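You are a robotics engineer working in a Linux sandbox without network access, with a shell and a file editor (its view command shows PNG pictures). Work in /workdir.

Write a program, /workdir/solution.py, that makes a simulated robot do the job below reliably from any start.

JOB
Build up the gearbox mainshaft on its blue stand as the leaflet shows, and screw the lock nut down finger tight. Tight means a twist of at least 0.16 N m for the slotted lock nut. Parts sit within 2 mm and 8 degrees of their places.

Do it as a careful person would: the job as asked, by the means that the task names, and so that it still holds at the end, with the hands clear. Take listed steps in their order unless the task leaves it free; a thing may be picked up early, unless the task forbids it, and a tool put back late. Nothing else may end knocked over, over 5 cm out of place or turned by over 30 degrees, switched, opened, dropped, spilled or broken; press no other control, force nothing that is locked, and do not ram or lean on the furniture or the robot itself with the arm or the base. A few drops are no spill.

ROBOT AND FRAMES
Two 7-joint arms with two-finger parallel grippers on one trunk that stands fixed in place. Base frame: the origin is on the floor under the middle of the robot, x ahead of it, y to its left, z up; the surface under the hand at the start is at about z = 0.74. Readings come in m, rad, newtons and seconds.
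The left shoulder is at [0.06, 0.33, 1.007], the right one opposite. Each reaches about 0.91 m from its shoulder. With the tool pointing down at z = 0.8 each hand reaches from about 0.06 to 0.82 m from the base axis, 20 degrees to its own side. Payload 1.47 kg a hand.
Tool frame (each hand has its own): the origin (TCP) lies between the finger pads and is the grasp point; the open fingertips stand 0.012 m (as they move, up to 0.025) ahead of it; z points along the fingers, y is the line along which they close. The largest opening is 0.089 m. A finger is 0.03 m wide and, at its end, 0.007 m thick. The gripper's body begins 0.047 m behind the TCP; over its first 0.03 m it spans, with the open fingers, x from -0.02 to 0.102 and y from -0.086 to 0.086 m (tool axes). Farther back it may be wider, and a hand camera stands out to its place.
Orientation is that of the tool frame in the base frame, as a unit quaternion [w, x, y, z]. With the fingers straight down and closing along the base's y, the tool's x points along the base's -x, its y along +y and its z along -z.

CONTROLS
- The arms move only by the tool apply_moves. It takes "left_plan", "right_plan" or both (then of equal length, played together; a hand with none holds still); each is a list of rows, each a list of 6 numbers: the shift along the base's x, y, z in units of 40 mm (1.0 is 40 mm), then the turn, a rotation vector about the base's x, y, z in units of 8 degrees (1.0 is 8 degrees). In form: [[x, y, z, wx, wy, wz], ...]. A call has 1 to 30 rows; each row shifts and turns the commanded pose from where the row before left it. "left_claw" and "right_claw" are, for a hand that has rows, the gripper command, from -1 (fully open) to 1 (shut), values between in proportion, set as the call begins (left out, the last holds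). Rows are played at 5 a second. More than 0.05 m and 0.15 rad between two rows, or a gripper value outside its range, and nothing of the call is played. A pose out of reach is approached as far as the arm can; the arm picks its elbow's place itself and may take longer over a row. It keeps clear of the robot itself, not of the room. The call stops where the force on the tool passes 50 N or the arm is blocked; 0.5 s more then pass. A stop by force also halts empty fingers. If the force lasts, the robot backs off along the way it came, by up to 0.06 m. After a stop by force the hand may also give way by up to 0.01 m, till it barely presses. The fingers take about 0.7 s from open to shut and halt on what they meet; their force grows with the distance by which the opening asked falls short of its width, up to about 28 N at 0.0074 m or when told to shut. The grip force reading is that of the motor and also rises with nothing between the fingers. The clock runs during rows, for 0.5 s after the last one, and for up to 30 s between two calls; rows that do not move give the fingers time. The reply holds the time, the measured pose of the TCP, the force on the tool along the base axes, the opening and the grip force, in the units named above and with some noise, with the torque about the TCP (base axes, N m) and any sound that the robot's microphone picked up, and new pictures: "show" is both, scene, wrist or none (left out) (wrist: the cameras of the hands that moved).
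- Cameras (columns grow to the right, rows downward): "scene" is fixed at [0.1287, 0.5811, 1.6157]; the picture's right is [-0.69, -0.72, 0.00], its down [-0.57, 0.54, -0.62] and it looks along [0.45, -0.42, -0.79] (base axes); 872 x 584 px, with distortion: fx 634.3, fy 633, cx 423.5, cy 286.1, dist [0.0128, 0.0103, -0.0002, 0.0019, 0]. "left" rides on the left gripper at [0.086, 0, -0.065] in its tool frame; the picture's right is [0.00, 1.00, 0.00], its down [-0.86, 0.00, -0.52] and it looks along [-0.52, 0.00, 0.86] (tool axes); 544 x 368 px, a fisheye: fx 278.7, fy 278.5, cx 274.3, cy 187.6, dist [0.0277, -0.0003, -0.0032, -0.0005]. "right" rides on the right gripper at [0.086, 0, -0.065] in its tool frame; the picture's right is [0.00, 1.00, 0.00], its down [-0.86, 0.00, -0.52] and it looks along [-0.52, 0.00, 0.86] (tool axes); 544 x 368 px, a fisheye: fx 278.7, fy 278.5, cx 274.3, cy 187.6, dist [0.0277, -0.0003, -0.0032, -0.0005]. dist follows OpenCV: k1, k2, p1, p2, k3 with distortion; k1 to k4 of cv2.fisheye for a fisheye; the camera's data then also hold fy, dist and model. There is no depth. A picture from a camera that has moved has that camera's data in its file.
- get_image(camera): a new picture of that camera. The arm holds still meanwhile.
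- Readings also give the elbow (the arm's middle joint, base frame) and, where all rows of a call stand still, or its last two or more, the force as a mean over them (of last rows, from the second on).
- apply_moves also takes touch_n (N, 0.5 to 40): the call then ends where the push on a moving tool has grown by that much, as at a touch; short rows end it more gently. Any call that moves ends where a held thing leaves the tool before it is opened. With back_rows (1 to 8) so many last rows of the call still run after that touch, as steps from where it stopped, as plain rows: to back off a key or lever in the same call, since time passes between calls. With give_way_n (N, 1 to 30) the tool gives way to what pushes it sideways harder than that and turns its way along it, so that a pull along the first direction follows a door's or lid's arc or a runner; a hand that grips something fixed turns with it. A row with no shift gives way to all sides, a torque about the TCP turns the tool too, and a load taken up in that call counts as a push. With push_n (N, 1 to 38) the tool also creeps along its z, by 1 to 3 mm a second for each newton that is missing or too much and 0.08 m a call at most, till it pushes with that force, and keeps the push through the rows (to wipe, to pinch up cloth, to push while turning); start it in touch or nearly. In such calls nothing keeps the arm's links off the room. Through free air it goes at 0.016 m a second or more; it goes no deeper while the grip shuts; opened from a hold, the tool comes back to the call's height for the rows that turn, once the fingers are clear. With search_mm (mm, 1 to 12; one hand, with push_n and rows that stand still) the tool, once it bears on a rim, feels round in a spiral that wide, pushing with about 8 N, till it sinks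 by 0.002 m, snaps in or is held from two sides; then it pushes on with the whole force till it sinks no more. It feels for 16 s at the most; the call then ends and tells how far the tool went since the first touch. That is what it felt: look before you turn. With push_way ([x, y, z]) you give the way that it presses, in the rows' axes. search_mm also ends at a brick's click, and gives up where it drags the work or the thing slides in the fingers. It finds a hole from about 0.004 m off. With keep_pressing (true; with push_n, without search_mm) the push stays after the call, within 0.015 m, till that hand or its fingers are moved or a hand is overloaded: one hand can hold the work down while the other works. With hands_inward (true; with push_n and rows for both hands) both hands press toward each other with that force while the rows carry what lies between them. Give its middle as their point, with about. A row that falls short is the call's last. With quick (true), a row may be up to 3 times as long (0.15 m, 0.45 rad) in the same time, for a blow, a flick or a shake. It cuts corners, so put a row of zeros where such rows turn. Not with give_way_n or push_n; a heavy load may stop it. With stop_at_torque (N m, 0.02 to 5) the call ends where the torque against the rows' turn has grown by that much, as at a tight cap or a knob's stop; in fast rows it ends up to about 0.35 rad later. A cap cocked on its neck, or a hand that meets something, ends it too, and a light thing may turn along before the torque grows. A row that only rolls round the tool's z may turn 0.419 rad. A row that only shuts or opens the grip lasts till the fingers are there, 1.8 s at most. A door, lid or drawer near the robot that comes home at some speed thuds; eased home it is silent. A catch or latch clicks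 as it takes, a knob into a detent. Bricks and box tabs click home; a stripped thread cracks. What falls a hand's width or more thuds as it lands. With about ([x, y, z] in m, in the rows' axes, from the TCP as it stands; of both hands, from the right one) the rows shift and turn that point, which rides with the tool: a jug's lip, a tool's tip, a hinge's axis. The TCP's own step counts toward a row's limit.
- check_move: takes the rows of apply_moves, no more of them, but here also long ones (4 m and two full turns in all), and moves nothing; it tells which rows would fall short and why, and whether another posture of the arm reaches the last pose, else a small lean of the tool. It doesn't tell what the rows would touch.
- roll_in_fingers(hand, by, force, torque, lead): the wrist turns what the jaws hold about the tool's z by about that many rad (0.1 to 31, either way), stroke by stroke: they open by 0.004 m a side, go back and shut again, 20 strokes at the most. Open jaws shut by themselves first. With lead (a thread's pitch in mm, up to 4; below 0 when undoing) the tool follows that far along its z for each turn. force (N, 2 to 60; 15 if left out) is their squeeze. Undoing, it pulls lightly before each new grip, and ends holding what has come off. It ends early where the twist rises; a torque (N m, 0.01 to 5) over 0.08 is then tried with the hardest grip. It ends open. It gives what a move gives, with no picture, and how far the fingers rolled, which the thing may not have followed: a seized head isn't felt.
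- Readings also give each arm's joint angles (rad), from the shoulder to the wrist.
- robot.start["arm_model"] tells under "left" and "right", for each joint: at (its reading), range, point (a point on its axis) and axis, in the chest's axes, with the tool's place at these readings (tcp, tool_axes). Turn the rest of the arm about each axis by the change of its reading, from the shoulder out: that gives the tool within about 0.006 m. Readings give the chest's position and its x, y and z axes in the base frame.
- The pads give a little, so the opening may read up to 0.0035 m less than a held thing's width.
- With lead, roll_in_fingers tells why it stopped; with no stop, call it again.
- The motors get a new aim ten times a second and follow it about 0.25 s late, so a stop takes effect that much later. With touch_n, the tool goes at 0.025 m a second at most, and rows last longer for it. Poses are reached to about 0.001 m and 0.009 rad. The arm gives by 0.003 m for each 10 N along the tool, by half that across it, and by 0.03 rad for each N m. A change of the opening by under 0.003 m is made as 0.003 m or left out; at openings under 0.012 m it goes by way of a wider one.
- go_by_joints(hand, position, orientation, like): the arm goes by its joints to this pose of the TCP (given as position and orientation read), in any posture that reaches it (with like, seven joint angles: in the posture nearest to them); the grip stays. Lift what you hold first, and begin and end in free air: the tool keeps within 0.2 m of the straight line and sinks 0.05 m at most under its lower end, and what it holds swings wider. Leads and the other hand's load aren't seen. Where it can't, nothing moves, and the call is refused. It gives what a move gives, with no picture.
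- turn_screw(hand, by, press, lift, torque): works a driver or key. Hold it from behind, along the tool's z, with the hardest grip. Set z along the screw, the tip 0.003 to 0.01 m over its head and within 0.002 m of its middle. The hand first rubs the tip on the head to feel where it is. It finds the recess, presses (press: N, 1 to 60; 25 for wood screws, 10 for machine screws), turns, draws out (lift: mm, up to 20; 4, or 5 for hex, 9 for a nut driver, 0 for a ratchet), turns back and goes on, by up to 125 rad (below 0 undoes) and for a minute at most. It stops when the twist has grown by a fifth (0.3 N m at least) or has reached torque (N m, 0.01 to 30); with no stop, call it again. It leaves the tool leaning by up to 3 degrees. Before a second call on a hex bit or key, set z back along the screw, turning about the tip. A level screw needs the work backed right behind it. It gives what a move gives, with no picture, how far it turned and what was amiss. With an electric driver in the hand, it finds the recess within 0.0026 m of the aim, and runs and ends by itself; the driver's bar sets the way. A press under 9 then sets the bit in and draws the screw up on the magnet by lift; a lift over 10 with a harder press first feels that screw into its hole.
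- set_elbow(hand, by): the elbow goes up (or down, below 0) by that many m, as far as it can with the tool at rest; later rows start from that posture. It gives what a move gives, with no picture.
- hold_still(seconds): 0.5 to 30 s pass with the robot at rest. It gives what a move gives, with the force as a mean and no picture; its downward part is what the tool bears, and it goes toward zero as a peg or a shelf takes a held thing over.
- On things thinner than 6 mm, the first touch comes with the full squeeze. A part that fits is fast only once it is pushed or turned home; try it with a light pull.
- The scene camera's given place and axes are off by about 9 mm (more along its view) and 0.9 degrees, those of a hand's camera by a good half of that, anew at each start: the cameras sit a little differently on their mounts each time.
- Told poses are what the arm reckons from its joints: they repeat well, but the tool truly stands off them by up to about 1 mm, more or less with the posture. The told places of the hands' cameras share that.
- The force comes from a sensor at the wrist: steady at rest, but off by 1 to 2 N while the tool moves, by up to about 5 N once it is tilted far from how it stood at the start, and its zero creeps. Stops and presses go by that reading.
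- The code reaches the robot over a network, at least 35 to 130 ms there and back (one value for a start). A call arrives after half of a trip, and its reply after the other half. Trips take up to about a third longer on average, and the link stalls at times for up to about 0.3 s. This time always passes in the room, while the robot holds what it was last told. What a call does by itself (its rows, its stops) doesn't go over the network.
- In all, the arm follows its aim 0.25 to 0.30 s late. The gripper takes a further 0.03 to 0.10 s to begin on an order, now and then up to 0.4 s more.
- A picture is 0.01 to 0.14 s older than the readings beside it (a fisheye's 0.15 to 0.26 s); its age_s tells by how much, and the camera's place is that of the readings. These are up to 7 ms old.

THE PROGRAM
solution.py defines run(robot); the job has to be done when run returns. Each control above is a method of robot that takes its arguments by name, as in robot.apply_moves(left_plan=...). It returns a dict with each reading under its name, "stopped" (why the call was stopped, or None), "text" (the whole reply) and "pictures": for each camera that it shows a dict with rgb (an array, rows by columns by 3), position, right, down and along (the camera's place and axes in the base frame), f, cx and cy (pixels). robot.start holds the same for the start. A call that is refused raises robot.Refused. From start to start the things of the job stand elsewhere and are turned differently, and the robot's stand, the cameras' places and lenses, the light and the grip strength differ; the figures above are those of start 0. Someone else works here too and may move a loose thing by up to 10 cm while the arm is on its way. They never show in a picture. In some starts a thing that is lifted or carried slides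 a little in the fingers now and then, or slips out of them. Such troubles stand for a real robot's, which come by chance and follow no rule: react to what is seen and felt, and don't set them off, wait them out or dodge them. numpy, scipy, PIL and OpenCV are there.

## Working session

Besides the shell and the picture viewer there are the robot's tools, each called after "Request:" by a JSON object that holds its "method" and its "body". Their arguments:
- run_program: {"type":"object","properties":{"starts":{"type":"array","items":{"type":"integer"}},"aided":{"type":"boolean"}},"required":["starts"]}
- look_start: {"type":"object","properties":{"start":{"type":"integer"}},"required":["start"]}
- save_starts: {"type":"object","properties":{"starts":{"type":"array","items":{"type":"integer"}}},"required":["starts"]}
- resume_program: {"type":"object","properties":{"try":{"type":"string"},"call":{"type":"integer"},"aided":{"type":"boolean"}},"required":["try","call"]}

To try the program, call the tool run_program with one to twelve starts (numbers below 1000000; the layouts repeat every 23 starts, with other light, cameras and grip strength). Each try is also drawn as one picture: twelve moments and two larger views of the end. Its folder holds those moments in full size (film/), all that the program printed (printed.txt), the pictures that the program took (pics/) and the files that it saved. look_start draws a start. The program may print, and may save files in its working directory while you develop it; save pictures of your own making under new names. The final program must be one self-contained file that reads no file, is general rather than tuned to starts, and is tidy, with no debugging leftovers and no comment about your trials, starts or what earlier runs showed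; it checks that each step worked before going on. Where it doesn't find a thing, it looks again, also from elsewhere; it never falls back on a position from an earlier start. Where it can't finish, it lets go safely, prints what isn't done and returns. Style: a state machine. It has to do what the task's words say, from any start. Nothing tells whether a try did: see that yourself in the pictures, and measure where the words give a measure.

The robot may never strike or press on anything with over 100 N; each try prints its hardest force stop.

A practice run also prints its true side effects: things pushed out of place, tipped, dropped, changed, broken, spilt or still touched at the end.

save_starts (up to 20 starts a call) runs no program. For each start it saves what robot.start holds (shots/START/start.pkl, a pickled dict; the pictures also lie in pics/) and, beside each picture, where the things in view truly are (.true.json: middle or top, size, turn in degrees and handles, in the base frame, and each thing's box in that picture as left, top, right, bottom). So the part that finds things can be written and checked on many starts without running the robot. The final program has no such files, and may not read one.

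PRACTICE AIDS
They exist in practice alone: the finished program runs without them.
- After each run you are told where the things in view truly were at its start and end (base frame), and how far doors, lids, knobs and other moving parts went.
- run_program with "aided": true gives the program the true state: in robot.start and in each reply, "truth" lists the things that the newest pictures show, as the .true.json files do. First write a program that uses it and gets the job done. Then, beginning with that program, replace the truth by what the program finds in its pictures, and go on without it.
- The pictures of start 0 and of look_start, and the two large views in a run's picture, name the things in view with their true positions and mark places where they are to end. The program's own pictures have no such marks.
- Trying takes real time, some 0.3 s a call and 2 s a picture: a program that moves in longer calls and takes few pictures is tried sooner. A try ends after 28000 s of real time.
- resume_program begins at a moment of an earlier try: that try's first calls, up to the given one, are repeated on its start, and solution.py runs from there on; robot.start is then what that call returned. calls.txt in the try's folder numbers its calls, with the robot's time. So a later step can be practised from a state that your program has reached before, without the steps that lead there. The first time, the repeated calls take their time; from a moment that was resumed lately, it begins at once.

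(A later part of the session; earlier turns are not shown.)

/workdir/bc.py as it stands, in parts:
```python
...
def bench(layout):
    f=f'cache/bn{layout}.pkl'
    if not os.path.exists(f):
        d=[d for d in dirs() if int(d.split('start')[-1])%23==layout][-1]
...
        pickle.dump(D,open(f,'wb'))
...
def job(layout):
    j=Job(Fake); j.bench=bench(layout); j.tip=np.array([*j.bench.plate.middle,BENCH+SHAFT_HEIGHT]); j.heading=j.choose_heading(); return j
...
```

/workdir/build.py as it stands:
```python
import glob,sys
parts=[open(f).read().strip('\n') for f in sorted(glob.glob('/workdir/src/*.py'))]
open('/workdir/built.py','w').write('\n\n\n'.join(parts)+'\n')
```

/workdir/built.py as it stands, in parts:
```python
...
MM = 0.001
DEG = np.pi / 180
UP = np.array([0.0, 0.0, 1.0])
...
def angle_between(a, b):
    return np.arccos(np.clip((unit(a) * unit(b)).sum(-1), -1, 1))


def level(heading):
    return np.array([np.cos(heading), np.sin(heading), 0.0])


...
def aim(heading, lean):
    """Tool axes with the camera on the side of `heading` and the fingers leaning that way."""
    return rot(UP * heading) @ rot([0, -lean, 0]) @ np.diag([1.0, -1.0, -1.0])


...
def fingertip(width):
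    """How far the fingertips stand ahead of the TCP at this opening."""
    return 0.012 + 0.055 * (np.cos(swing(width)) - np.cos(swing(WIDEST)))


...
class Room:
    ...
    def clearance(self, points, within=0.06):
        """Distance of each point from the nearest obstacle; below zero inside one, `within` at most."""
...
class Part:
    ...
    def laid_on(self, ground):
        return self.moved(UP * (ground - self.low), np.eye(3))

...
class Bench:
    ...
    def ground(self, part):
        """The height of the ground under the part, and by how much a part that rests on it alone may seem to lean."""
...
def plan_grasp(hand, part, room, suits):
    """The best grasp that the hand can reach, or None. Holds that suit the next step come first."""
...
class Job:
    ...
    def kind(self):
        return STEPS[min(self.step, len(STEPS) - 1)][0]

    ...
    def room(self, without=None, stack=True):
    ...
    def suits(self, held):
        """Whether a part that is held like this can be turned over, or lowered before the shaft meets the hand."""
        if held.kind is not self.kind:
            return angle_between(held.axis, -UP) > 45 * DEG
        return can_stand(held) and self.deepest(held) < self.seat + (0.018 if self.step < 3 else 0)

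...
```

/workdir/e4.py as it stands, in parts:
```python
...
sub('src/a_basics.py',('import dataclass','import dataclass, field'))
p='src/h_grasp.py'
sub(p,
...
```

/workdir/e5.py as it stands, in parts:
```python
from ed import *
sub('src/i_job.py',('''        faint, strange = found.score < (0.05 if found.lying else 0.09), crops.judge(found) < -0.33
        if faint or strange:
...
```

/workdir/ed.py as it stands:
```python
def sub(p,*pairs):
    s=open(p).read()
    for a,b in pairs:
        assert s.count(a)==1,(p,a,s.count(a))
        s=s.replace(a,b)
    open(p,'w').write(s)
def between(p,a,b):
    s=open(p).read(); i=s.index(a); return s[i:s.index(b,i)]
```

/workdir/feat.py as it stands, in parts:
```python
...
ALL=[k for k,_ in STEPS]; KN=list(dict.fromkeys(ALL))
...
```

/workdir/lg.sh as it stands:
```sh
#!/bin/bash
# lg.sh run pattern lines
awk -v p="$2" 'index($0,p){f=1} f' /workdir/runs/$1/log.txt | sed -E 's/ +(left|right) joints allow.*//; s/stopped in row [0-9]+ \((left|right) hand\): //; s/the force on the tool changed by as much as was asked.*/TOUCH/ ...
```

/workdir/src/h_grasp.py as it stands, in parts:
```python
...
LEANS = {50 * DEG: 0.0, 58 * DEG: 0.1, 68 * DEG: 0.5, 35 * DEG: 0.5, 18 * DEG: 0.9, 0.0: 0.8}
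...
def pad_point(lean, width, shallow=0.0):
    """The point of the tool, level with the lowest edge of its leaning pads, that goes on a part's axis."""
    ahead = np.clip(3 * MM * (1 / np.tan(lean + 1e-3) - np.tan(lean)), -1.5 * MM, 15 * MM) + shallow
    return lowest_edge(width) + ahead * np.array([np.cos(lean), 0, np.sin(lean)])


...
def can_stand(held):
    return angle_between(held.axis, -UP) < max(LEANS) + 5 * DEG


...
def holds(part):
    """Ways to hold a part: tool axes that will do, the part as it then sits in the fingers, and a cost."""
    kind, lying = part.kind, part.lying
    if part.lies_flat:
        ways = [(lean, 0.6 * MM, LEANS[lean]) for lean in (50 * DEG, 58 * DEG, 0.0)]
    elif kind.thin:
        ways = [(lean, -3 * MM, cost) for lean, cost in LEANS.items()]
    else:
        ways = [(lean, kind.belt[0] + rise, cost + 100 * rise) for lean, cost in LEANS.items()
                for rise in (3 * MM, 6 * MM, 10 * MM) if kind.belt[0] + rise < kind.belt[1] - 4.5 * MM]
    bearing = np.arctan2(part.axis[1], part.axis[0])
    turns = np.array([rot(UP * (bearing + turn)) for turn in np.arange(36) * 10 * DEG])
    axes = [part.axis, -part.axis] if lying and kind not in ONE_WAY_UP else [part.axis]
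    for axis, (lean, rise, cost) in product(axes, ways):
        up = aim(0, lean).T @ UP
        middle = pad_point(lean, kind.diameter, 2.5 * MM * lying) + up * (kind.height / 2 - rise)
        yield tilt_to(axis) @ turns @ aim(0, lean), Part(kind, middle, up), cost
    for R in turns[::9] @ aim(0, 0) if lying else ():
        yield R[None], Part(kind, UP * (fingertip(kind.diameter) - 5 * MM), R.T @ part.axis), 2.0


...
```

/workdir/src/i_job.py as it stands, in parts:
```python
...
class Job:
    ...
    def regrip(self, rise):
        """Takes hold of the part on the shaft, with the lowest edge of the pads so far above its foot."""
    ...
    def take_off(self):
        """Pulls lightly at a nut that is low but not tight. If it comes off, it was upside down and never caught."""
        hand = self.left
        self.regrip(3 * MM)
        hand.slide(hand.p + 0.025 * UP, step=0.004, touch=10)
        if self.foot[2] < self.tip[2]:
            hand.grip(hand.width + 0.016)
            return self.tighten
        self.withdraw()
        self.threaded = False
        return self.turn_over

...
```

```bash
cd /workdir; grep -n '^==\|^!!\|^\*\*\|truly\|grasp\|measure\|found small needle' runs/034_start122/log.txt | sed -n '/step 7/,$p' | cut -c1-220 | head -90
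```

```text
564:== locate step 7 small needle bearing attempts 0 t=651 cpu=83 real=944
576:   measure small needle bearing at [0.5529 0.1218 0.752 ] tilt 0.0 score 0.41 | err [-0.1 -0.2  0. ] true tilt 0 yaw -164.0
577:== pick step 7 small needle bearing attempts 0 t=663 cpu=84 real=955
578:   grasp left lean 50 open 0.044 cost 0.53 p [0.5492 0.1292 0.7704] y [-0.89 -0.45 -0.  ]
585:   measure small needle bearing at [0.5528 0.1214 0.752 ] tilt 0.0 score 0.37 | err [-0.2 -0.6  0. ] true tilt 0 yaw -164.0
586:   grasp left lean 50 open 0.044 cost 0.37 p [0.5484 0.1284 0.7704] y [-0.85 -0.52 -0.  ]
593:== thread step 7 small needle bearing attempts 0 t=680 cpu=85 real=969
595:  #469 t=682.2 l go_by_ {} -> p=[0.5703 0.1161 0.932 ] w=0.0000 F=[-0.6  0.5  0.6] T=[ 0.02 -0.01  0.04] stopped (left hand): the held thing left the tool; the commanded pose is now the measured one heard=thud stoppe
596:!! thread: the small needle bearing slipped out of the fingers
597:== recover step 7 small needle bearing attempts 1 t=682 cpu=85 real=973
599:== survey step 7 small needle bearing attempts 1 t=683 cpu=85 real=974
656:   found small needle bearing [0.8141 0.089  0.7532] 94 0.88 
663:   truly [([0.814, 0.09, 0.754], 90, -2.0)]
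664:== locate step 7 small needle bearing attempts 1 t=749 cpu=102 real=1043
673:   measure small needle bearing at [0.814  0.0889 0.754 ] tilt 90.0 score 0.44 | err [-0.  -1.1  0. ] true tilt 90 yaw -2.0
674:== pick step 7 small needle bearing attempts 1 t=773 cpu=102 real=1057
675:   grasp left None
676:   grasp right None
677:== drag step 7 small needle bearing attempts 1 t=773 cpu=103 real=1057
686:== survey step 7 small needle bearing attempts 2 t=789 cpu=103 real=1070
741:   found small needle bearing [0.814  0.0968 0.7534] 94 0.96 
748:   truly [([0.814, 0.098, 0.754], 90, -2.0)]
749:== locate step 7 small needle bearing attempts 2 t=855 cpu=120 real=1135
759:   measure small needle bearing at [0.8134 0.0966 0.754 ] tilt 90.0 score 0.41 | err [-0.6 -1.4  0. ] true tilt 90 yaw -2.0
760:== pick step 7 small needle bearing attempts 2 t=881 cpu=120 real=1152
761:   grasp left None
762:   grasp right None
763:== drag step 7 small needle bearing attempts 2 t=881 cpu=121 real=1152
772:== survey step 7 small needle bearing attempts 3 t=898 cpu=121 real=1167
827:   found small needle bearing [0.815  0.1053 0.7526] 90 1.05 
834:   truly [([0.815, 0.107, 0.754], 90, -10.0)]
835:== locate step 7 small needle bearing attempts 3 t=962 cpu=138 real=1237
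845:   measure small needle bearing at [0.8145 0.1053 0.754 ] tilt 90.0 score 0.38 | err [-0.5 -1.7  0. ] true tilt 90 yaw -10.0
846:== pick step 7 small needle bearing attempts 3 t=988 cpu=138 real=1255
847:   grasp left None
848:   grasp right None
849:== drag step 7 small needle bearing attempts 3 t=988 cpu=139 real=1256
859:== survey step 7 small needle bearing attempts 4 t=1006 cpu=139 real=1272
913:   found small needle bearing [0.8131 0.1039 0.7522] 90 0.81 
920:   truly [([0.813, 0.105, 0.754], 90, 175.0)]
921:== locate step 7 small needle bearing attempts 4 t=1069 cpu=156 real=1343
932:   measure small needle bearing at [0.8131 0.104  0.754 ] tilt 90.0 score 0.40 | err [ 0.1 -1.   0. ] true tilt 90 yaw 175.0
933:== pick step 7 small needle bearing attempts 4 t=1098 cpu=157 real=1363
934:   grasp left None
935:   grasp right None
936:== drag step 7 small needle bearing attempts 4 t=1098 cpu=158 real=1364
947:== survey step 7 small needle bearing attempts 5 t=1117 cpu=158 real=1381
1002:   found small needle bearing [0.8065 0.1032 0.7535] 94 0.94 
1009:   truly [([0.807, 0.104, 0.754], 90, 175.0)]
1010:== locate step 7 small needle bearing attempts 5 t=1180 cpu=172 real=1449
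1020:   measure small needle bearing at [0.8065 0.1038 0.754 ] tilt 90.0 score 0.36 | err [-0.5 -0.2  0. ] true tilt 90 yaw 175.0
1021:== pick step 7 small needle bearing attempts 5 t=1204 cpu=173 real=1466
1022:   grasp left None
1023:   grasp right None
1024:== drag step 7 small needle bearing attempts 5 t=1204 cpu=174 real=1467
1035:== survey step 7 small needle bearing attempts 6 t=1223 cpu=174 real=1483
1092:   found small needle bearing [0.7981 0.1014 0.7534] 94 0.94 
1099:   truly [([0.799, 0.102, 0.754], 90, -5.0)]
1100:== locate step 7 small needle bearing attempts 6 t=1289 cpu=190 real=1556
1112:   measure small needle bearing at [0.798 0.102 0.754] tilt 90.0 score 0.36 | err [-1.  0.  0.] true tilt 90 yaw -5.0
1113:== pick step 7 small needle bearing attempts 6 t=1317 cpu=192 real=1576
1114:   grasp left None
1115:   grasp right None
1116:== drag step 7 small needle bearing attempts 6 t=1317 cpu=192 real=1576
1125:== survey step 7 small needle bearing attempts 7 t=1333 cpu=192 real=1593
1183:   found small needle bearing [0.7932 0.1009 0.7533] 96 0.86 
1190:   truly [([0.794, 0.102, 0.754], 90, -5.0)]
1191:== locate step 7 small needle bearing attempts 7 t=1402 cpu=210 real=1669
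1204:   measure small needle bearing at [0.793  0.1014 0.754 ] tilt 90.0 score 0.36 | err [-1.  -0.6  0. ] true tilt 90 yaw -5.0
1205:== pick step 7 small needle bearing attempts 7 t=1434 cpu=211 real=1693
1206:   grasp left None
1207:   grasp right None
1208:== drag step 7 small needle bearing attempts 7 t=1434 cpu=211 real=1694
1218:== survey step 7 small needle bearing attempts 8 t=1450 cpu=211 real=1711
1277:   found small needle bearing [0.7835 0.1002 0.7535] 95 0.91 
1284:   truly [([0.784, 0.101, 0.754], 90, -5.0)]
1285:== locate step 7 small needle bearing attempts 8 t=1522 cpu=229 real=1791
1299:   measure small needle bearing at [0.7839 0.1005 0.754 ] tilt 90.0 score 0.35 | err [-0.1 -0.5  0. ] true tilt 90 yaw -5.0
1300:== pick step 7 small needle bearing attempts 8 t=1554 cpu=230 real=1815
1301:   grasp left None
1302:   grasp right None
1303:== drag step 7 small needle bearing attempts 8 t=1554 cpu=230 real=1815
1315:== survey step 7 small needle bearing attempts 9 t=1573 cpu=231 real=1835
1370:   found small needle bearing [0.777  0.0985 0.7523] 90 0.86 
1377:   truly [([0.777, 0.1, 0.754], 90, 175.0)]
1378:== locate step 7 small needle bearing attempts 9 t=1638 cpu=250 real=1912
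1389:   measure small needle bearing at [0.7766 0.0996 0.754 ] tilt 90.0 score 0.34 | err [-0.4 -0.4  0. ] true tilt 90 yaw 175.0
1390:== pick step 7 small needle bearing attempts 9 t=1668 cpu=251 real=1935
1391:   grasp left None
1392:   grasp right None
```

```bash
cd /workdir; ./lg.sh 034_start117 '== take_off' 40 220
```

```text
== take_off step 13 slotted lock nut attempts 2 t=1309 cpu=126 real=1665
  #970 t=1309.7 [0.0, 0.0, 6.0], 'n': 1} -> p=[0.6432 0.1936 0.9429] w=0.0208 F=[-0.4 -1.3  1.9] T=[ 0.32 -0.05 -0.02] 
  #971 t=1310.9 {'left_claw': -0.08108108108108114, 'd': [0.0, 0.0, 0.0], 'n': 1} -> p=[0.6431 0.1936 0.9427] w=0.0479 F=[-0.6 -1.3  1.6] T=[ 0.3  -0.06  0.  ] 
  #972 t=1311.9 [-0.9, -4.6, 1.5, 5.8, -1.3, -0.0], 'n': 2} -> p=[0.6427 0.1889 0.9442] w=0.0479 F=[-0.3 -1.   1.5] T=[ 0.27 -0.04 -0.02] 
  #973 t=1312.7 [-0.3, 0.1, -0.0, 0.1, 0.4, -0.2], 'n': 1} -> p=[0.6427 0.1891 0.9443] w=0.0479 F=[-0.4 -1.   1.7] T=[ 0.3  -0.05 -0.01] 
  #974 t=1314.1 {'touch_n': 5, 'd': [-0.5, -0.1, -15.1, -0.0, -0.1, -0.3], 'n': 4} -> p=[0.6417 0.1889 0.9289] w=0.0479 F=[-0.6 -0.9  1.7] T=[ 0.28 -0.07  0.02] 
  #975 t=1315.1 {'left_claw': 1.0, 'd': [0.0, 0.0, 0.0], 'n': 1} -> p=[0.6417 0.1889 0.9288] w=0.0317 F=[-0.6 -0.9  1.7] T=[ 0.28 -0.08  0.02] 
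  #976 t=1317.1 {'touch_n': 10, 'd': [0.0, 0.0, 25.0], 'n': 7} -> p=[0.6417 0.1888 0.955 ] w=0.0317 F=[-0.7 -1.1  0.7] T=[ 0.26 -0.07  0.02] 
  #977 t=1317.9 [0.0, 0.0, 24.9], 'n': 1} -> p=[0.6417 0.1891 0.9778] w=0.0317 F=[-0.9 -1.1  0.5] T=[ 0.26 -0.08  0.05] 
== turn_over step 13 slotted lock nut attempts 2 t=1318 cpu=126 real=1682
  #978 t=1319.3 l go_by_ {} -> p=[0.6201 0.1939 1.0077] w=0.0317 F=[-0.3 -0.8  1.4] T=[ 0.31 -0.05 -0.02] 
  #979 t=1320.9 l go_by_ {} -> p=[0.5875 0.1827 0.9698] w=0.0317 F=[-0.5 -0.9  0.8] T=[ 0.26 -0.06  0.02] 
  #980 t=1322.6 l go_by_ {} -> p=[0.5417 0.1802 0.928 ] w=0.0317 F=[-0.4 -0.8  0.6] T=[ 0.21 -0.04  0.  ] 
  #981 t=1324.3 l go_by_ {} -> p=[0.485  0.189  0.8846] w=0.0317 F=[-0.3 -0.7  0.2] T=[ 0.18 -0.04  0.01] 
  #982 t=1325.9 l go_by_ {} -> p=[0.42   0.2073 0.8422] w=0.0317 F=[-0.3 -0.4  0.1] T=[ 0.13 -0.03  0.01] 
  #983 t=1326.9 l go_by_ {} -> p=[0.4401 0.2003 0.8124] w=0.0317 F=[-0.4 -0.4  0. ] T=[ 0.11 -0.04  0.02] 
  #984 t=1327.9 [-0.1, -0.1, -25.3, 0.2, -0.0, -0.1], 'n': 2} -> p=[0.44   0.1997 0.787 ] w=0.0317 F=[-0.3 -0.4  0. ] T=[ 0.11 -0.02  0.01] 
  #985 t=1329.8 {'touch_n': 4, 'd': [0.0, 0.5, -23.9, -0.1, 0.2, 0.1], 'n': 6} -> p=[0.4403 0.2004 0.7695] w=0.0317 F=[-0.4 -0.1  0.6] T=[ 0.11 -0.02  0.01] TOUCH
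  #986 t=1330.8 {'touch_n': 4, 'd': [-0.3, -0.2, -6.4, -0.1, 0.2, 0.1], 'n': 2} -> p=[0.4404 0.2005 0.7695] w=0.0317 F=[-0.3 -0.5  0.6] T=[ 0.13 -0.05  0.02] TOUCH
  #987 t=1331.8 {'left_claw': -0.07432432432432434, 'd': [0.0, 0.0, 0.0], 'n': 1} -> p=[0.4403 0.2005 0.7694] w=0.0475 F=[-0.6 -0.4  0.8] T=[ 0.11 -0.04  0.02] 
  #988 t=1333.0 [0.0, 0.0, 55.0], 'n': 2} -> p=[0.4398 0.2013 0.8245] w=0.0475 F=[-0.3 -0.4  0.4] T=[ 0.09 -0.03  0.01] 
   grasp left lean 68 open 0.048 cost 0.95 p [0.437  0.1581 0.7738] y [-0.98  0.   -0.17]
  #989 t=1333.9 {'left_claw': -0.08108108108108114, 'd': [0.0, 0.0, 0.0], 'n': 1} -> p=[0.44   0.2012 0.8243] w=0.0475 F=[-0.5 -0.5  0.5] T=[ 0.1  -0.05  0.02] 
  #990 t=1335.8 l go_by_ {} -> p=[0.4004 0.1745 0.824 ] w=0.0475 F=[-0.5  0.1 -0.3] T=[-0.03 -0.06  0.  ] 
  #991 t=1337.5 l go_by_ {} -> p=[0.4271 0.1578 0.8587] w=0.0475 F=[ 0.3  0.6 -0.9] T=[-0.02  0.02  0.  ] 
  #992 t=1338.5 l go_by_ {} -> p=[0.427  0.1582 0.8273] w=0.0475 F=[ 0.4  0.3 -0.4] T=[-0.01  0.04  0.02] 
  #993 t=1339.5 [4.8, -0.1, -23.9, -0.1, -0.2, -0.2], 'n': 2} -> p=[0.4322 0.1576 0.8041] w=0.0475 F=[ 0.2  0.4 -0.5] T=[-0.02  0.01  0.  ] 
  #994 t=1340.3 [-0.3, 0.3, -0.5, -0.0, -0.1, 0.2], 'n': 1} -> p=[0.4319 0.1579 0.8041] w=0.0475 F=[ 0.1  0.6 -0.5] T=[-0.03  0.01 -0.01] 
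  #995 t=1342.7 {'touch_n': 5, 'd': [5.1, 0.2, -30.3, 0.4, 0.3, -0.1], 'n': 7} -> p=[0.4363 0.1584 0.7738] w=0.0475 F=[0.2 0.2 0.3] T=[-0.03  0.03  0.01] TOUCH
  #996 t=1343.9 {'left_claw': 1.0, 'd': [0.0, 0.0, 0.0], 'n': 1} -> p=[0.4364 0.158  0.7748] w=0.0314 F=[-0.2  1.1  1.1] T=[0.05 0.03 0.01] 
  #997 t=1345.9 [-9.6, 0.0, 54.2], 'n': 7} -> p=[0.4265 0.1584 0.8275] w=0.0314 F=[ 0.4  0.6 -1.4] T=[-0.03  0.04  0.01] 
== set_aside step 13 slotted lock nut attempts 2 t=1346 cpu=127 real=1719
  #998 t=1347.8 l go_by_ {} -> p=[0.4172 0.208  0.8049] w=0.0314 F=[-0.4  0.2 -1.1] T=[-0.01 -0.04 -0.03] 
  #999 t=1349.4 l go_by_ {} -> p=[0.4094 0.2021 0.8117] w=0.0314 F=[-1.  -0.3 -0.3] T=[-0.02 -0.13 -0.03] 
  #1000 t=1351.0 l go_by_ {} -> p=[0.4541 0.1912 0.8711] w=0.0314 F=[-1.5 -1.1  0.6] T=[ 0.17 -0.2  -0.03] 
  #1001 t=1351.9 l go_by_ {} -> p=[0.4534 0.1913 0.8107] w=0.0314 F=[-0.9 -1.3  0.8] T=[ 0.2  -0.19 -0.11] 
  #1002 t=1352.9 [0.2, 0.1, -24.5, -0.1, 0.1, 0.3], 'n': 2} -> p=[0.4539 0.1918 0.7872] w=0.0314 F=[-1.1 -1.1  1.1] T=[ 0.21 -0.22 -0.05] 
  #1003 t=1353.7 [-0.2, -0.3, -0.7, -0.0, 0.0, -0.1], 'n': 1} -> p=[0.4534 0.1918 0.7867] w=0.0314 F=[-1.1 -1.1  1.1] T=[ 0.21 -0.22 -0.05] 
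  #1004 t=1355.6 {'touch_n': 4, 'd': [0.2, -0.4, -24.5, -0.0, 0.0, -0.2], 'n': 7} -> p=[0.4536 0.1904 0.7706] w=0.0314 F=[-1.1 -1.   0.9] T=[ 0.19 -0.21 -0.05] TOUCH
  #1005 t=1356.7 {'touch_n': 4, 'd': [-0.0, 1.0, -8.4, -0.0, 0.0, -0.2], 'n': 3} -> p=[0.4537 0.1915 0.7698] w=0.0314 F=[-1.1 -1.   1.8] T=[ 0.19 -0.21 -0.06] TOUCH
```

```bash
cd /workdir; grep -A9 '^== drag' runs/034_start122/log.txt | sed -E 's/stopped in row [0-9]+ \((left|right) hand\): //; s/the force on the tool changed by as much as was asked.*/TOUCH/' | grep -v "go_by\|claw\|^--\|== survey" | cut -c1-230 | head -50; grep -n -B3 -A1 '^!! measure' runs/034_start122/log.txt runs/034_start213/log.txt | cut -c1-200 | head -30; grep -n "truly" runs/034_start213/log.txt runs/034_start122/log.txt | head -5; ls runs/034_start122/film runs/034_start121/film
```

```text
== drag step 7 small needle bearing attempts 1 t=773 cpu=103 real=1057
  #537 t=778.6 l apply_ {'d': [-0.1, -0.8, -40.1, -0.1, 0.1, 0.1], 'n': 3} -> p=[0.8124 0.0877 0.8111] w=0.0000 F=[-0.1  0.6  1.6] T=[-0.16  0.1  -0.04] 
  #538 t=780.6 l apply_ {'touch_n': 4, 'd': [0.2, 0.4, -44.6, 0.0, 0.2, 0.1], 'n': 12} -> p=[0.8127 0.087  0.7954] w=0.0000 F=[-0.1  0.1  1.7] T=[-0.11  0.09 -0.01] TOUCH
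  #539 t=781.8 l apply_ {'touch_n': 4, 'd': [-0.1, 1.1, -28.9, -0.0, -0.1, -0.3], 'n': 8} -> p=[0.8126 0.0868 0.7954] w=0.0000 F=[-0.2  0.5  1.3] T=[-0.16  0.05 -0.05] TOUCH
  #540 t=787.5 l apply_ {'push_n': 7, 'push_way': [0, 0, -1], 'touch_n': 15, 'd': [-43.3, 25.0, 0.0, 0.0, 0.0, 0.0], 'n': 25} -> p=[0.7717 0.1115 0.7685] w=0.0000 F=[ 2.2 -0.5  5. ] T=[-0.1   0.01 -0.02] 
  #541 t=788.5 l apply_ {'d': [0.0, 0.0, 55.0, 0.0, 0.0, 0.0], 'n': 2} -> p=[0.7694 0.1125 0.8191] w=0.0000 F=[-0.1  0.7  0.9] T=[-0.15  0.05 -0.05] 
  #542 t=789.4 l apply_ {'d': [2.3, -1.0, 4.4, -0.1, -0.5, -0.0], 'n': 1} -> p=[0.7718 0.1109 0.8239] w=0.0000 F=[-0.1  0.6  0.7] T=[-0.12  0.04 -0.04] 
== drag step 7 small needle bearing attempts 2 t=881 cpu=121 real=1152
  #608 t=886.7 l apply_ {'d': [-0.3, -0.2, -39.1, 0.1, 0.2, 0.2], 'n': 3} -> p=[0.8122 0.0954 0.8123] w=0.0000 F=[0.2 0.5 0.8] T=[-0.13  0.09 -0.04] 
  #609 t=888.7 l apply_ {'touch_n': 4, 'd': [-0.2, 0.4, -45.8, -0.0, -0.0, -0.0], 'n': 12} -> p=[0.8121 0.0946 0.7953] w=0.0000 F=[0.1 0.5 2.1] T=[-0.11  0.13 -0.02] TOUCH
  #610 t=889.9 l apply_ {'touch_n': 4, 'd': [-0.1, 1.2, -28.8, -0.0, -0.0, -0.0], 'n': 8} -> p=[0.8123 0.0946 0.7953] w=0.0000 F=[-0.1  0.5  1.3] T=[-0.12  0.05 -0.05] TOUCH
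  #611 t=895.5 l apply_ {'push_n': 7, 'push_way': [0, 0, -1], 'touch_n': 15, 'd': [-43.3, 25.0, 0.0, 0.0, 0.0, 0.0], 'n': 25} -> p=[0.7708 0.1189 0.7683] w=0.0000 F=[ 0.5 -0.2  6.2] T=[-0.09  0.06  0.  ] 
  #612 t=896.6 l apply_ {'d': [0.0, 0.0, 55.0, 0.0, 0.0, 0.0], 'n': 2} -> p=[0.7691 0.1206 0.8175] w=0.0000 F=[-0.1  0.7  0.8] T=[-0.13  0.05 -0.05] 
  #613 t=897.5 l apply_ {'d': [1.7, -1.7, 5.8, -0.1, -0.6, 0.0], 'n': 1} -> p=[0.7707 0.1187 0.824 ] w=0.0000 F=[-0.3  0.5  0.8] T=[-0.11  0.03 -0.04] 
== drag step 7 small needle bearing attempts 3 t=988 cpu=139 real=1256
  #680 t=995.2 l apply_ {'d': [-0.7, -0.7, -40.3, -0.0, 0.0, 0.1], 'n': 3} -> p=[0.8014 0.0977 0.8075] w=0.0000 F=[0.1 0.5 0.8] T=[-0.1   0.1  -0.06] 
  #681 t=996.1 l apply_ {'d': [0.5, 0.3, 0.1, -0.0, -0.0, 0.1], 'n': 1} -> p=[0.8022 0.0979 0.8071] w=0.0000 F=[-0.3  0.5  1.4] T=[-0.14  0.14 -0.07] 
  #682 t=998.1 l apply_ {'touch_n': 4, 'd': [-0.1, 0.2, -44.5, -0.1, -0.1, 0.0], 'n': 12} -> p=[0.8024 0.0977 0.7915] w=0.0000 F=[0.2 0.9 1.5] T=[-0.17  0.16 -0.11] TOUCH
  #683 t=999.3 l apply_ {'touch_n': 4, 'd': [-0.3, 0.4, -28.9, -0.0, -0.1, -0.1], 'n': 8} -> p=[0.8028 0.0978 0.7914] w=0.0000 F=[0.2 0.4 2.3] T=[-0.11  0.12 -0.05] TOUCH
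  #684 t=1005.0 l apply_ {'push_n': 7, 'push_way': [0, 0, -1], 'touch_n': 15, 'd': [-50.0, 0.0, 0.0, 0.0, 0.0, 0.0], 'n': 25} -> p=[0.7521 0.0976 0.7643] w=0.0000 F=[0.5 0.2 1.5] T=[-0.12  0.17 -0.02] 
  #685 t=1006.1 l apply_ {'d': [0.0, 0.0, 55.0, 0.0, 0.0, 0.0], 'n': 2} -> p=[0.752  0.0983 0.8189] w=0.0000 F=[0.6 0.4 1.5] T=[-0.13  0.21 -0.01] 
== drag step 7 small needle bearing attempts 4 t=1098 cpu=158 real=1364
  #754 t=1106.6 l apply_ {'d': [0.2, 0.3, -39.4, -0.0, 0.1, 0.1], 'n': 3} -> p=[0.8055 0.0994 0.8109] w=0.0000 F=[0.3 0.  1.5] T=[-0.09  0.18  0.01] 
  #755 t=1108.7 l apply_ {'touch_n': 4, 'd': [-0.1, 0.2, -45.8, -0.0, 0.1, 0.1], 'n': 12} -> p=[0.8059 0.1    0.7938] w=0.0000 F=[0.1 0.3 2.3] T=[-0.12  0.15 -0.03] TOUCH
  #756 t=1110.0 l apply_ {'touch_n': 4, 'd': [-0.5, -0.4, -28.7, 0.1, 0.0, -0.0], 'n': 8} -> p=[0.8057 0.0996 0.7939] w=0.0000 F=[0.  0.3 2.3] T=[-0.13  0.11 -0.05] TOUCH
  #757 t=1115.6 l apply_ {'push_n': 7, 'push_way': [0, 0, -1], 'touch_n': 15, 'd': [-50.0, 0.0, 0.0, 0.0, 0.0, 0.0], 'n': 25} -> p=[0.7555 0.0999 0.7684] w=0.0000 F=[-0.3  0.4  1.5] T=[-0.13  0.13 -0.05] 
== drag step 7 small needle bearing attempts 5 t=1204 cpu=174 real=1467
  #824 t=1210.3 l apply_ {'d': [-0.4, -0.3, -39.8, 0.1, 0.1, -0.1], 'n': 3} -> p=[0.8044 0.1122 0.8113] w=0.0000 F=[-0.2  0.4  1.6] T=[0.11 0.02 0.  ] 
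  #825 t=1211.1 l apply_ {'d': [-0.1, 0.1, -0.9, 0.0, 0.0, -0.1], 'n': 1} -> p=[0.8038 0.1119 0.8093] w=0.0000 F=[0.1 0.5 1.5] T=[ 0.1   0.06 -0.02] 
  #826 t=1212.0 l apply_ {'d': [0.3, 0.3, 0.5, 0.0, 0.0, -0.1], 'n': 1} -> p=[0.8039 0.1119 0.8095] w=0.0000 F=[0.1 0.4 1.5] T=[ 0.11  0.06 -0.03] 
  #827 t=1212.8 l apply_ {'d': [0.2, 0.3, 0.4, 0.0, 0.0, -0.1], 'n': 1} -> p=[0.8044 0.1133 0.8105] w=0.0000 F=[-0.2  0.5  1.2] T=[0.08 0.02 0.01] 
  #828 t=1214.8 l apply_ {'touch_n': 4, 'd': [-0.2, -0.9, -45.4, -0.1, 0.0, 0.5], 'n': 12} -> p=[0.805  0.1129 0.794 ] w=0.0000 F=[-0.2  0.8  1.8] T=[0.06 0.01 0.02] TOUCH
  #829 t=1216.1 l apply_ {'touch_n': 4, 'd': [-0.8, -0.5, -28.9, -0.1, 0.1, -0.2], 'n': 8} -> p=[0.805  0.1125 0.794 ] w=0.0000 F=[-0.1  0.6  1.6] T=[0.09 0.04 0.  ] TOUCH
  #830 t=1221.8 l apply_ {'push_n': 7, 'push_way': [0, 0, -1], 'touch_n': 15, 'd': [-50.0, 0.0, 0.0, 0.0, 0.0, 0.0], 'n': 25} -> p=[0.7546 0.1127 0.7675] w=0.0000 F=[-0.1  0.1  1.6] T=[0.17 0.03 0.01] 
== drag step 7 small needle bearing attempts 6 t=1317 cpu=192 real=1576
  #902 t=1323.2 l apply_ {'d': [0.0, 0.6, -39.9, -0.2, -0.0, 0.1], 'n': 3} -> p=[0.7945 0.1162 0.8079] w=0.0000 F=[-0.2  1.1  1. ] T=[0.03 0.02 0.  ] 
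  #903 t=1325.2 l apply_ {'touch_n': 4, 'd': [-0.3, -0.3, -45.3, 0.4, -0.1, -0.1], 'n': 12} -> p=[0.7942 0.1162 0.7913] w=0.0000 F=[-0.3  1.3  1.4] T=[0.06 0.02 0.01] TOUCH
  #904 t=1326.4 l apply_ {'touch_n': 4, 'd': [0.0, -0.3, -28.7, 0.4, 0.2, 0.0], 'n': 8} -> p=[0.7949 0.1161 0.7918] w=0.0000 F=[-0.4  1.1  2. ] T=[0.09 0.03 0.01] TOUCH
  #905 t=1332.0 l apply_ {'push_n': 7, 'push_way': [0, 0, -1], 'touch_n': 15, 'd': [-50.0, 0.0, 0.0, 0.0, 0.0, 0.0], 'n': 25} -> p=[0.7444 0.1169 0.7652] w=0.0000 F=[0.2 1.  1.4] T=[ 0.1   0.05 -0.06] 
  #906 t=1333.2 l apply_ {'d': [0.0, 0.0, 55.0, 0.0, 0.0, 0.0], 'n': 2} -> p=[0.7443 0.1167 0.8204] w=0.0000 F=[-0.4  0.9  1.1] T=[0.06 0.01 0.03] 
== drag step 7 small needle bearing attempts 7 t=1434 cpu=211 real=1694
  #978 t=1438.9 l apply_ {'d': [0.2, -0.8, -39.8, -0.0, -0.2, -0.1], 'n': 3} -> p=[0.7916 0.1091 0.8109] w=0.0000 F=[0.  1.2 0.8] T=[-0.04  0.02 -0.04] 
  #979 t=1439.7 l apply_ {'d': [-0.6, 0.6, -0.6, 0.2, 0.1, -0.0], 'n': 1} -> p=[0.7902 0.1099 0.8093] w=0.0000 F=[0.3 1.5 0.8] T=[-0.07  0.05 -0.08] 
  #980 t=1440.5 l apply_ {'d': [0.4, 0.1, 0.5, -0.2, 0.1, 0.0], 'n': 1} -> p=[0.7903 0.1101 0.8102] w=0.0000 F=[0.2 1.3 0.9] T=[-0.04  0.04 -0.06] 
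  #981 t=1442.5 l apply_ {'touch_n': 4, 'd': [0.4, -0.1, -45.1, 0.2, 0.1, 0.1], 'n': 12} -> p=[0.791  0.1103 0.7938] w=0.0000 F=[0.  1.6 1.7] T=[ 0.    0.04 -0.05] TOUCH
  #982 t=1443.7 l apply_ {'touch_n': 4, 'd': [-0.3, -0.3, -28.7, 0.2, 0.1, 0.1], 'n': 8} -> p=[0.7916 0.1098 0.794 ] w=0.0000 F=[0.4 1.2 2.3] T=[ 0.04  0.09 -0.09] TOUCH
  #983 t=1449.3 l apply_ {'push_n': 7, 'push_way': [0, 0, -1], 'touch_n': 15, 'd': [-50.0, 0.0, 0.0, 0.0, 0.0, 0.0], 'n': 25} -> p=[0.7409 0.11   0.767 ] w=0.0000 F=[0.4 1.3 1. ] T=[-0.03  0.07 -0.09] 
  #984 t=1450.4 l apply_ {'d': [0.0, 0.0, 55.0, 0.0, 0.0, 0.0], 'n': 2} -> p=[0.7401 0.1102 0.8214] w=0.0000 F=[0.7 1.7 0.4] T=[-0.1   0.08 -0.13] 
== drag step 7 small needle bearing attempts 8 t=1554 cpu=230 real=1815
  #1059 t=1560.3 l apply_ {'d': [-0.3, -0.3, -39.6, 0.1, -0.0, 0.0], 'n': 3} -> p=[0.7818 0.0999 0.8124] w=0.0000 F=[0.5 1.3 1.2] T=[-0.22  0.16 -0.08] 
runs/034_start122/log.txt-113-  #90 t=142.7 l go_by_ {} -> p=[ 0.6701 -0.0783  0.835 ] w=0.0640 F=[-0.4  0.1  0.4] T=[ 0.02 -0.02  0.04] 
runs/034_start122/log.txt-114-  #91 t=143.8 l hold_s {'seconds': 0.5} -> p=[ 0.67   -0.0786  0.8348] w=0.0640 F=[-0.4  0.2  0.4] T=[ 0.01 -0.02  0.04] 
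runs/034_start122/log.txt-115-  #92 image left (pic 19)
runs/034_start122/log.txt:116:!! measure: it is not where it was seen
runs/034_start122/log.txt-117-!! pick: it is not where it was seen
--
runs/034_start213/log.txt-435-  #346 t=482.6 l go_by_ {} -> p=[ 0.6855 -0.1752  0.837 ] w=0.0681 F=[-0.6  1.1  0.7] T=[-0.13  0.06 -0.14] 
runs/034_start213/log.txt-436-  #347 t=483.7 l hold_s {'seconds': 0.5} -> p=[ 0.6861 -0.1748  0.836 ] w=0.0681 F=[ 0.   0.6 -0.2] T=[-0.07  0.01 -0.07] 
runs/034_start213/log.txt-437-  #348 image left (pic 43)
runs/034_start213/log.txt:438:!! measure: it is not where it was seen
runs/034_start213/log.txt-439-!! pick: it is not where it was seen
runs/034_start213/log.txt:76:   truly [([0.612, -0.171, 0.759], 0, -92.0)]
runs/034_start213/log.txt:504:   truly [([0.64, 0.077, 0.81], 0, 137.0), ([0.695, -0.174, 0.761], 0, -92.0)]
runs/034_start122/log.txt:76:   truly [([0.676, -0.087, 0.759], 0, -88.0)]
runs/034_start122/log.txt:192:   truly [([0.676, -0.087, 0.759], 0, -88.0)]
runs/034_start122/log.txt:663:   truly [([0.814, 0.09, 0.754], 90, -2.0)]
runs/034_start121/film:
00_0s.png
01_37s.png
02_74s.png
03_125s.png
04_179s.png
05_248s.png
06_353s.png
07_511s.png
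08_705s.png
09_824s.png
10_965s.png
11_1097s.png

runs/034_start122/film:
00_0s.png
01_47s.png
02_110s.png
03_175s.png
04_296s.png
05_452s.png
06_621s.png
07_849s.png
08_1048s.png
09_1288s.png
10_1507s.png
11_1806s.png
```

View /workdir/runs/034_start121/film.png

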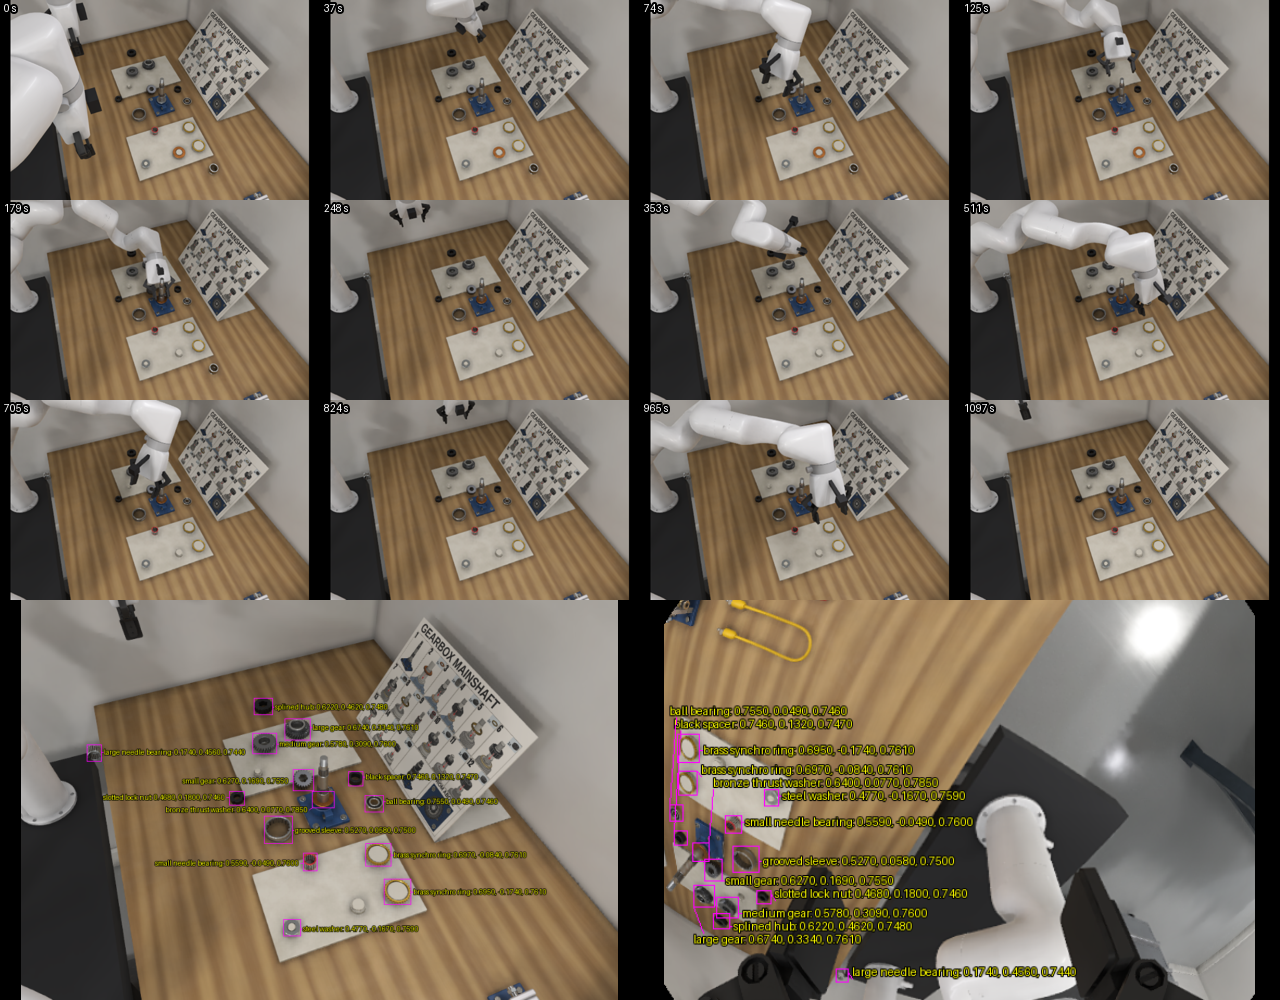

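```bash
cd /workdir; cat bc.py; cat rl.py; tail -n 30 t53.py
```

```text
"""Cached benches per layout, and a Job without a robot."""
from feat import *
BY={k.name:k for k in KN}
def bench(layout):
    f=f'cache/bn{layout}.pkl'
    if not os.path.exists(f):
        d=[d for d in dirs() if int(d.split('start')[-1])%23==layout][-1]
        vs=first_survey(d); B=Bench(vs); find(B,vs,0); D=dict(B.__dict__); D['parts']=[(p.kind.name,p.middle,p.axis) for p in B.parts]
        pickle.dump(D,open(f,'wb'))
    B=Bench.__new__(Bench); B.__dict__=pickle.load(open(f,'rb')); B.parts=[Part(BY[n],m,a) for n,m,a in B.parts]; B.bare_pegs=[]; B.mistakes=[]; return B
class Fake:
    start=pickle.load(open('shots/115/start.pkl','rb'))
def job(layout):
    j=Job(Fake); j.bench=bench(layout); j.tip=np.array([*j.bench.plate.middle,BENCH+SHAFT_HEIGHT]); j.heading=j.choose_heading(); return j
if __name__=='__main__':
    for L in STARTS[int(sys.argv[1])::2]:
        j=job(L); out=[]
        for j.step in range(14):
            p=min((p for p in j.bench.parts if p.kind is j.kind),key=lambda p:np.linalg.norm(p.middle-j.tip))
            g,sl=j.bench.ground(p)
            q=p
            if p.tilt<sl: q=Part(p.kind,p.middle,UP).laid_on(g)
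            room=j.room(p); gr=plan_grasp(j.left,q,room,j.suits); s='L'
            if not gr: gr=plan_grasp(j.right,q,room,can_stand); s='R'
            out.append(f'{s}{gr.cost:.1f}' if gr else 'NONE'); j.bench.parts.remove(p)
        print(L,' '.join(out),flush=True)
"""Helpers to load pictures of a dev run."""
from data import *
import re
def run_views(d):
    """All left views of a run, calibrated on the first 13, with the log text before each."""
    fs=sorted(glob.glob(d+'/pics/*left.png'),key=lambda f:int(f.split('/')[-1].split('_')[0]))[1:]
    L=open(d+'/log.txt').read().split('\n'); idx=[i for i,l in enumerate(L) if ' image left' in l]
    cf=d+'/mount.pkl'
    if not os.path.exists(cf):
        n=sum(i<[k for k,l in enumerate(L) if l.startswith('   found')][0] for i in idx)
        pickle.dump(calibrate([View(pic(f),np.zeros(6),WIDEST) for f in fs[:n]]),open(cf,'wb'))
    m=pickle.load(open(cf,'rb'))
    class Lazy:
        def __init__(s,f,i):
            s.f,s.i=f,i; s.before=L[max(0,i-3):i]; s.after=L[i+1:i+4]; s.state=[l for l in L[:i] if l.startswith('==')][-1]
        def view(s): return View(pic(s.f),m,float(re.findall(r' w=([0-9.]+)',L[s.i-1])[0]))
    return [Lazy(f,i) for f,i in zip(fs,idx)],L
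def vec(s): return np.array([float(x) for x in s.split()])
def ring(im,to,c,r,col,axis=UP):
    P=np.array([level(t) for t in np.arange(24)*15*DEG])@tilt_to(axis).T*r+c
    for q in to(P): cv2.circle(im,(int(q[0]*16),int(q[1]*16)),14,col,-1,cv2.LINE_AA,4)
from bc import *
j=job(10); h=j.left
for x,y,hd,ln in ((.78,.5,20,25),(.8,.48,0,20),(.8,.5,0,25),(.8,.48,15,20),(.78,.3,0,10),(.66,.24,40,45)):
    R=aim(hd*DEG,ln*DEG); out=[]
    for sh in (0*UP,*(.03*level(2.4*k) for k in range(1,5))):
        p=np.array([x,y,1.08])-R@LENS+sh; q,s=h.arm.postures(p,R); out+=[round(float(s[0]),2),round(float(h.gaps(q,UNEXPLORED)[0]),3)]
    print(x,y,hd,ln,p,out,[ (R.T@(np.array(c)-[x,y,1.08])@LENS_AXES).round(2) for c in ((.95,.45,.75),(.92,.58,.75))])
```

```bash
cd /workdir; cat > t54.py <<'E'
"""Map of grasps for a lying part."""
from bc import *
L,step=int(sys.argv[1]),int(sys.argv[2])
j=job(L); j.step=step
for k in ALL[:step+1]:
    j.bench.parts.remove(min((p for p in j.bench.parts if p.kind is k),key=lambda p:np.linalg.norm(p.middle-j.tip)))
print(j.tip,j.kind.name); t0=time.process_time(); n=0
for y in np.arange(-.3,.56,.1):
    row=[]
    for x in (.26,.32,.5,.72,.78,.81,.85,.89):
        s=''
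        for yaw in (0,45,90,135):
            p=Part(j.kind,np.array([x,y,0.8]),level(yaw*DEG)); p=p.laid_on(j.bench.ground(p)[0]); room=j.room(p)
            if room.clearance(p.middle+.0*UP)<j.kind.diameter/2: s+=' '; continue
            g=plan_grasp(j.left,p,room,j.suits); c='L' if g and j.suits(g.held) else 'l'; n+=1
            if not g: g=plan_grasp(j.right,p,room,can_stand); c='r'
            s+=c if g else '-'
        row.append(s)
    print(f'{y:5.2f}','|'.join(row),flush=True)
print((time.process_time()-t0)/n)
E
python3 t54.py 7 7 > o1.txt & python3 t54.py 7 2 > o2.txt; wait; paste o1.txt o2.txt
```

```text
[0.64  0.173 0.916] small needle bearing	[0.64  0.173 0.916] large gear
-0.30 LLLr|lLLL|    |rrrr|    |    |----|----	-0.30 LLLL|LLLL|    |    |    |    |----|----
-0.20 LLLL|LLLL|LLLL|rrrr|r--r|r--r|r---|----	-0.20 LLLl|LLLL|LLLL|rrLL|--rr|--rr|---r|---r
-0.10 LLLL|LLLL|    |LrrL|rr-r|    |----|    	-0.10 LLLl|LLLL|    |    |    |    |    |    
 0.00 LLlL|LLLL|    |LLLL|Lr-L|    |    |    	 0.00 LLLl|LLLL|    |    |    |    |    |    
 0.10 LLLL|lLLL|LLLL|lLll|-L--|----|    |    	 0.10 LLLL|    |LLLL|lLLl|--LL|    |    |    
 0.20 LLLL|LLLL|    |-lLl|---L|    |    |    	 0.20 LLLL|LLLL|    |    |    |    |    |    
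 0.30 LLLL|LLLL|    |LlLL|LL-L|LL-L|    |    	 0.30 LLLL|LLLL|    |lLLL|--LL|    |    |    
 0.40 LLLL|LLLL|LLLL|----|LL-L|L--L|L---|----	 0.40 LLLL|LLLL|    |    |--LL|--LL|--LL|    
 0.50 LLLL|LLLL|    |LlLl|LL-L|LL-L|LL--|----	 0.50 LLLL|LLLL|    |llLL|--LL|--LL|---L|---L
0.3783443663798077	0.2603631592828947
```

```bash
cd /workdir; PYTHONPATH=. python3 - <<'E'
from ed import *
sub('src/h_grasp.py',("""    for R in turns[::9] @ aim(0, 0) if lying else ():
        yield R[None], Part(kind, UP * (fingertip(kind.diameter) - 5 * MM), R.T @ part.axis), 2.0
""","""    for lean, quarter in product((0, 25 * DEG, 45 * DEG), range(4)) if lying else ():
        R, width = turns[9 * quarter] @ aim(0, lean), kind.height if quarter % 2 else kind.diameter
        yield R[None], Part(kind, pad_point(lean, width) + 7 * MM * R.T @ UP, R.T @ part.axis), 2.0 + lean
"""),("""    return angle_between(held.axis, -UP) < max(LEANS) + 5 * DEG
""","""    return angle_between(held.axis, -UP) < max(LEANS) + 5 * DEG and held.axis[0] > -0.2
"""))
sub('src/i_job.py',("self.regrip(3 * MM)","self.regrip(6 * MM)"))
E
python3 build.py; python3 t54.py 7 7 > o1.txt & python3 t54.py 7 2 > o2.txt; wait; paste o1.txt o2.txt
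```

```text
[0.64  0.173 0.916] small needle bearing	[0.64  0.173 0.916] large gear
-0.30 LLLl|lLLL|    |rrrr|    |    |----|----	-0.30 LLLL|LLLL|    |    |    |    |----|----
-0.20 LLLL|LLLL|LLLL|rlrl|rrrr|rrrr|rrrr|r-r-	-0.20 LLLl|LLLL|LLLL|rlLL|rrrr|rrrr|rrrr|r-rr
-0.10 LLLL|LLLL|    |LllL|llll|    |----|    	-0.10 LLLl|LLLL|    |    |    |    |    |    
 0.00 LLlL|LLLL|    |LLLL|LrlL|    |    |    	 0.00 LLLl|LLLL|    |    |    |    |    |    
 0.10 LLLL|lLLL|LLLL|lLll|rLrl|----|    |    	 0.10 LLLL|    |LLLL|lLLl|rlLL|    |    |    
 0.20 LLLL|LLLL|    |llLl|-l-L|    |    |    	 0.20 LLLL|LLLL|    |    |    |    |    |    
 0.30 LLLL|LLLL|    |LlLL|LLlL|LLlL|    |    	 0.30 LLLL|LLLL|    |lLLL|llLL|    |    |    
 0.40 LLLL|LLLL|LLLL|l-l-|LLlL|LllL|Llll|----	 0.40 LLLL|LLLL|    |    |llLL|llLL|-lLL|    
 0.50 LLLL|LLLL|    |LlLl|LLlL|LLlL|LLll|llll	 0.50 LLLL|LLLL|    |llLL|llLL|llLL|lllL|lllL
0.40824748202403843	0.3018967799013158
```

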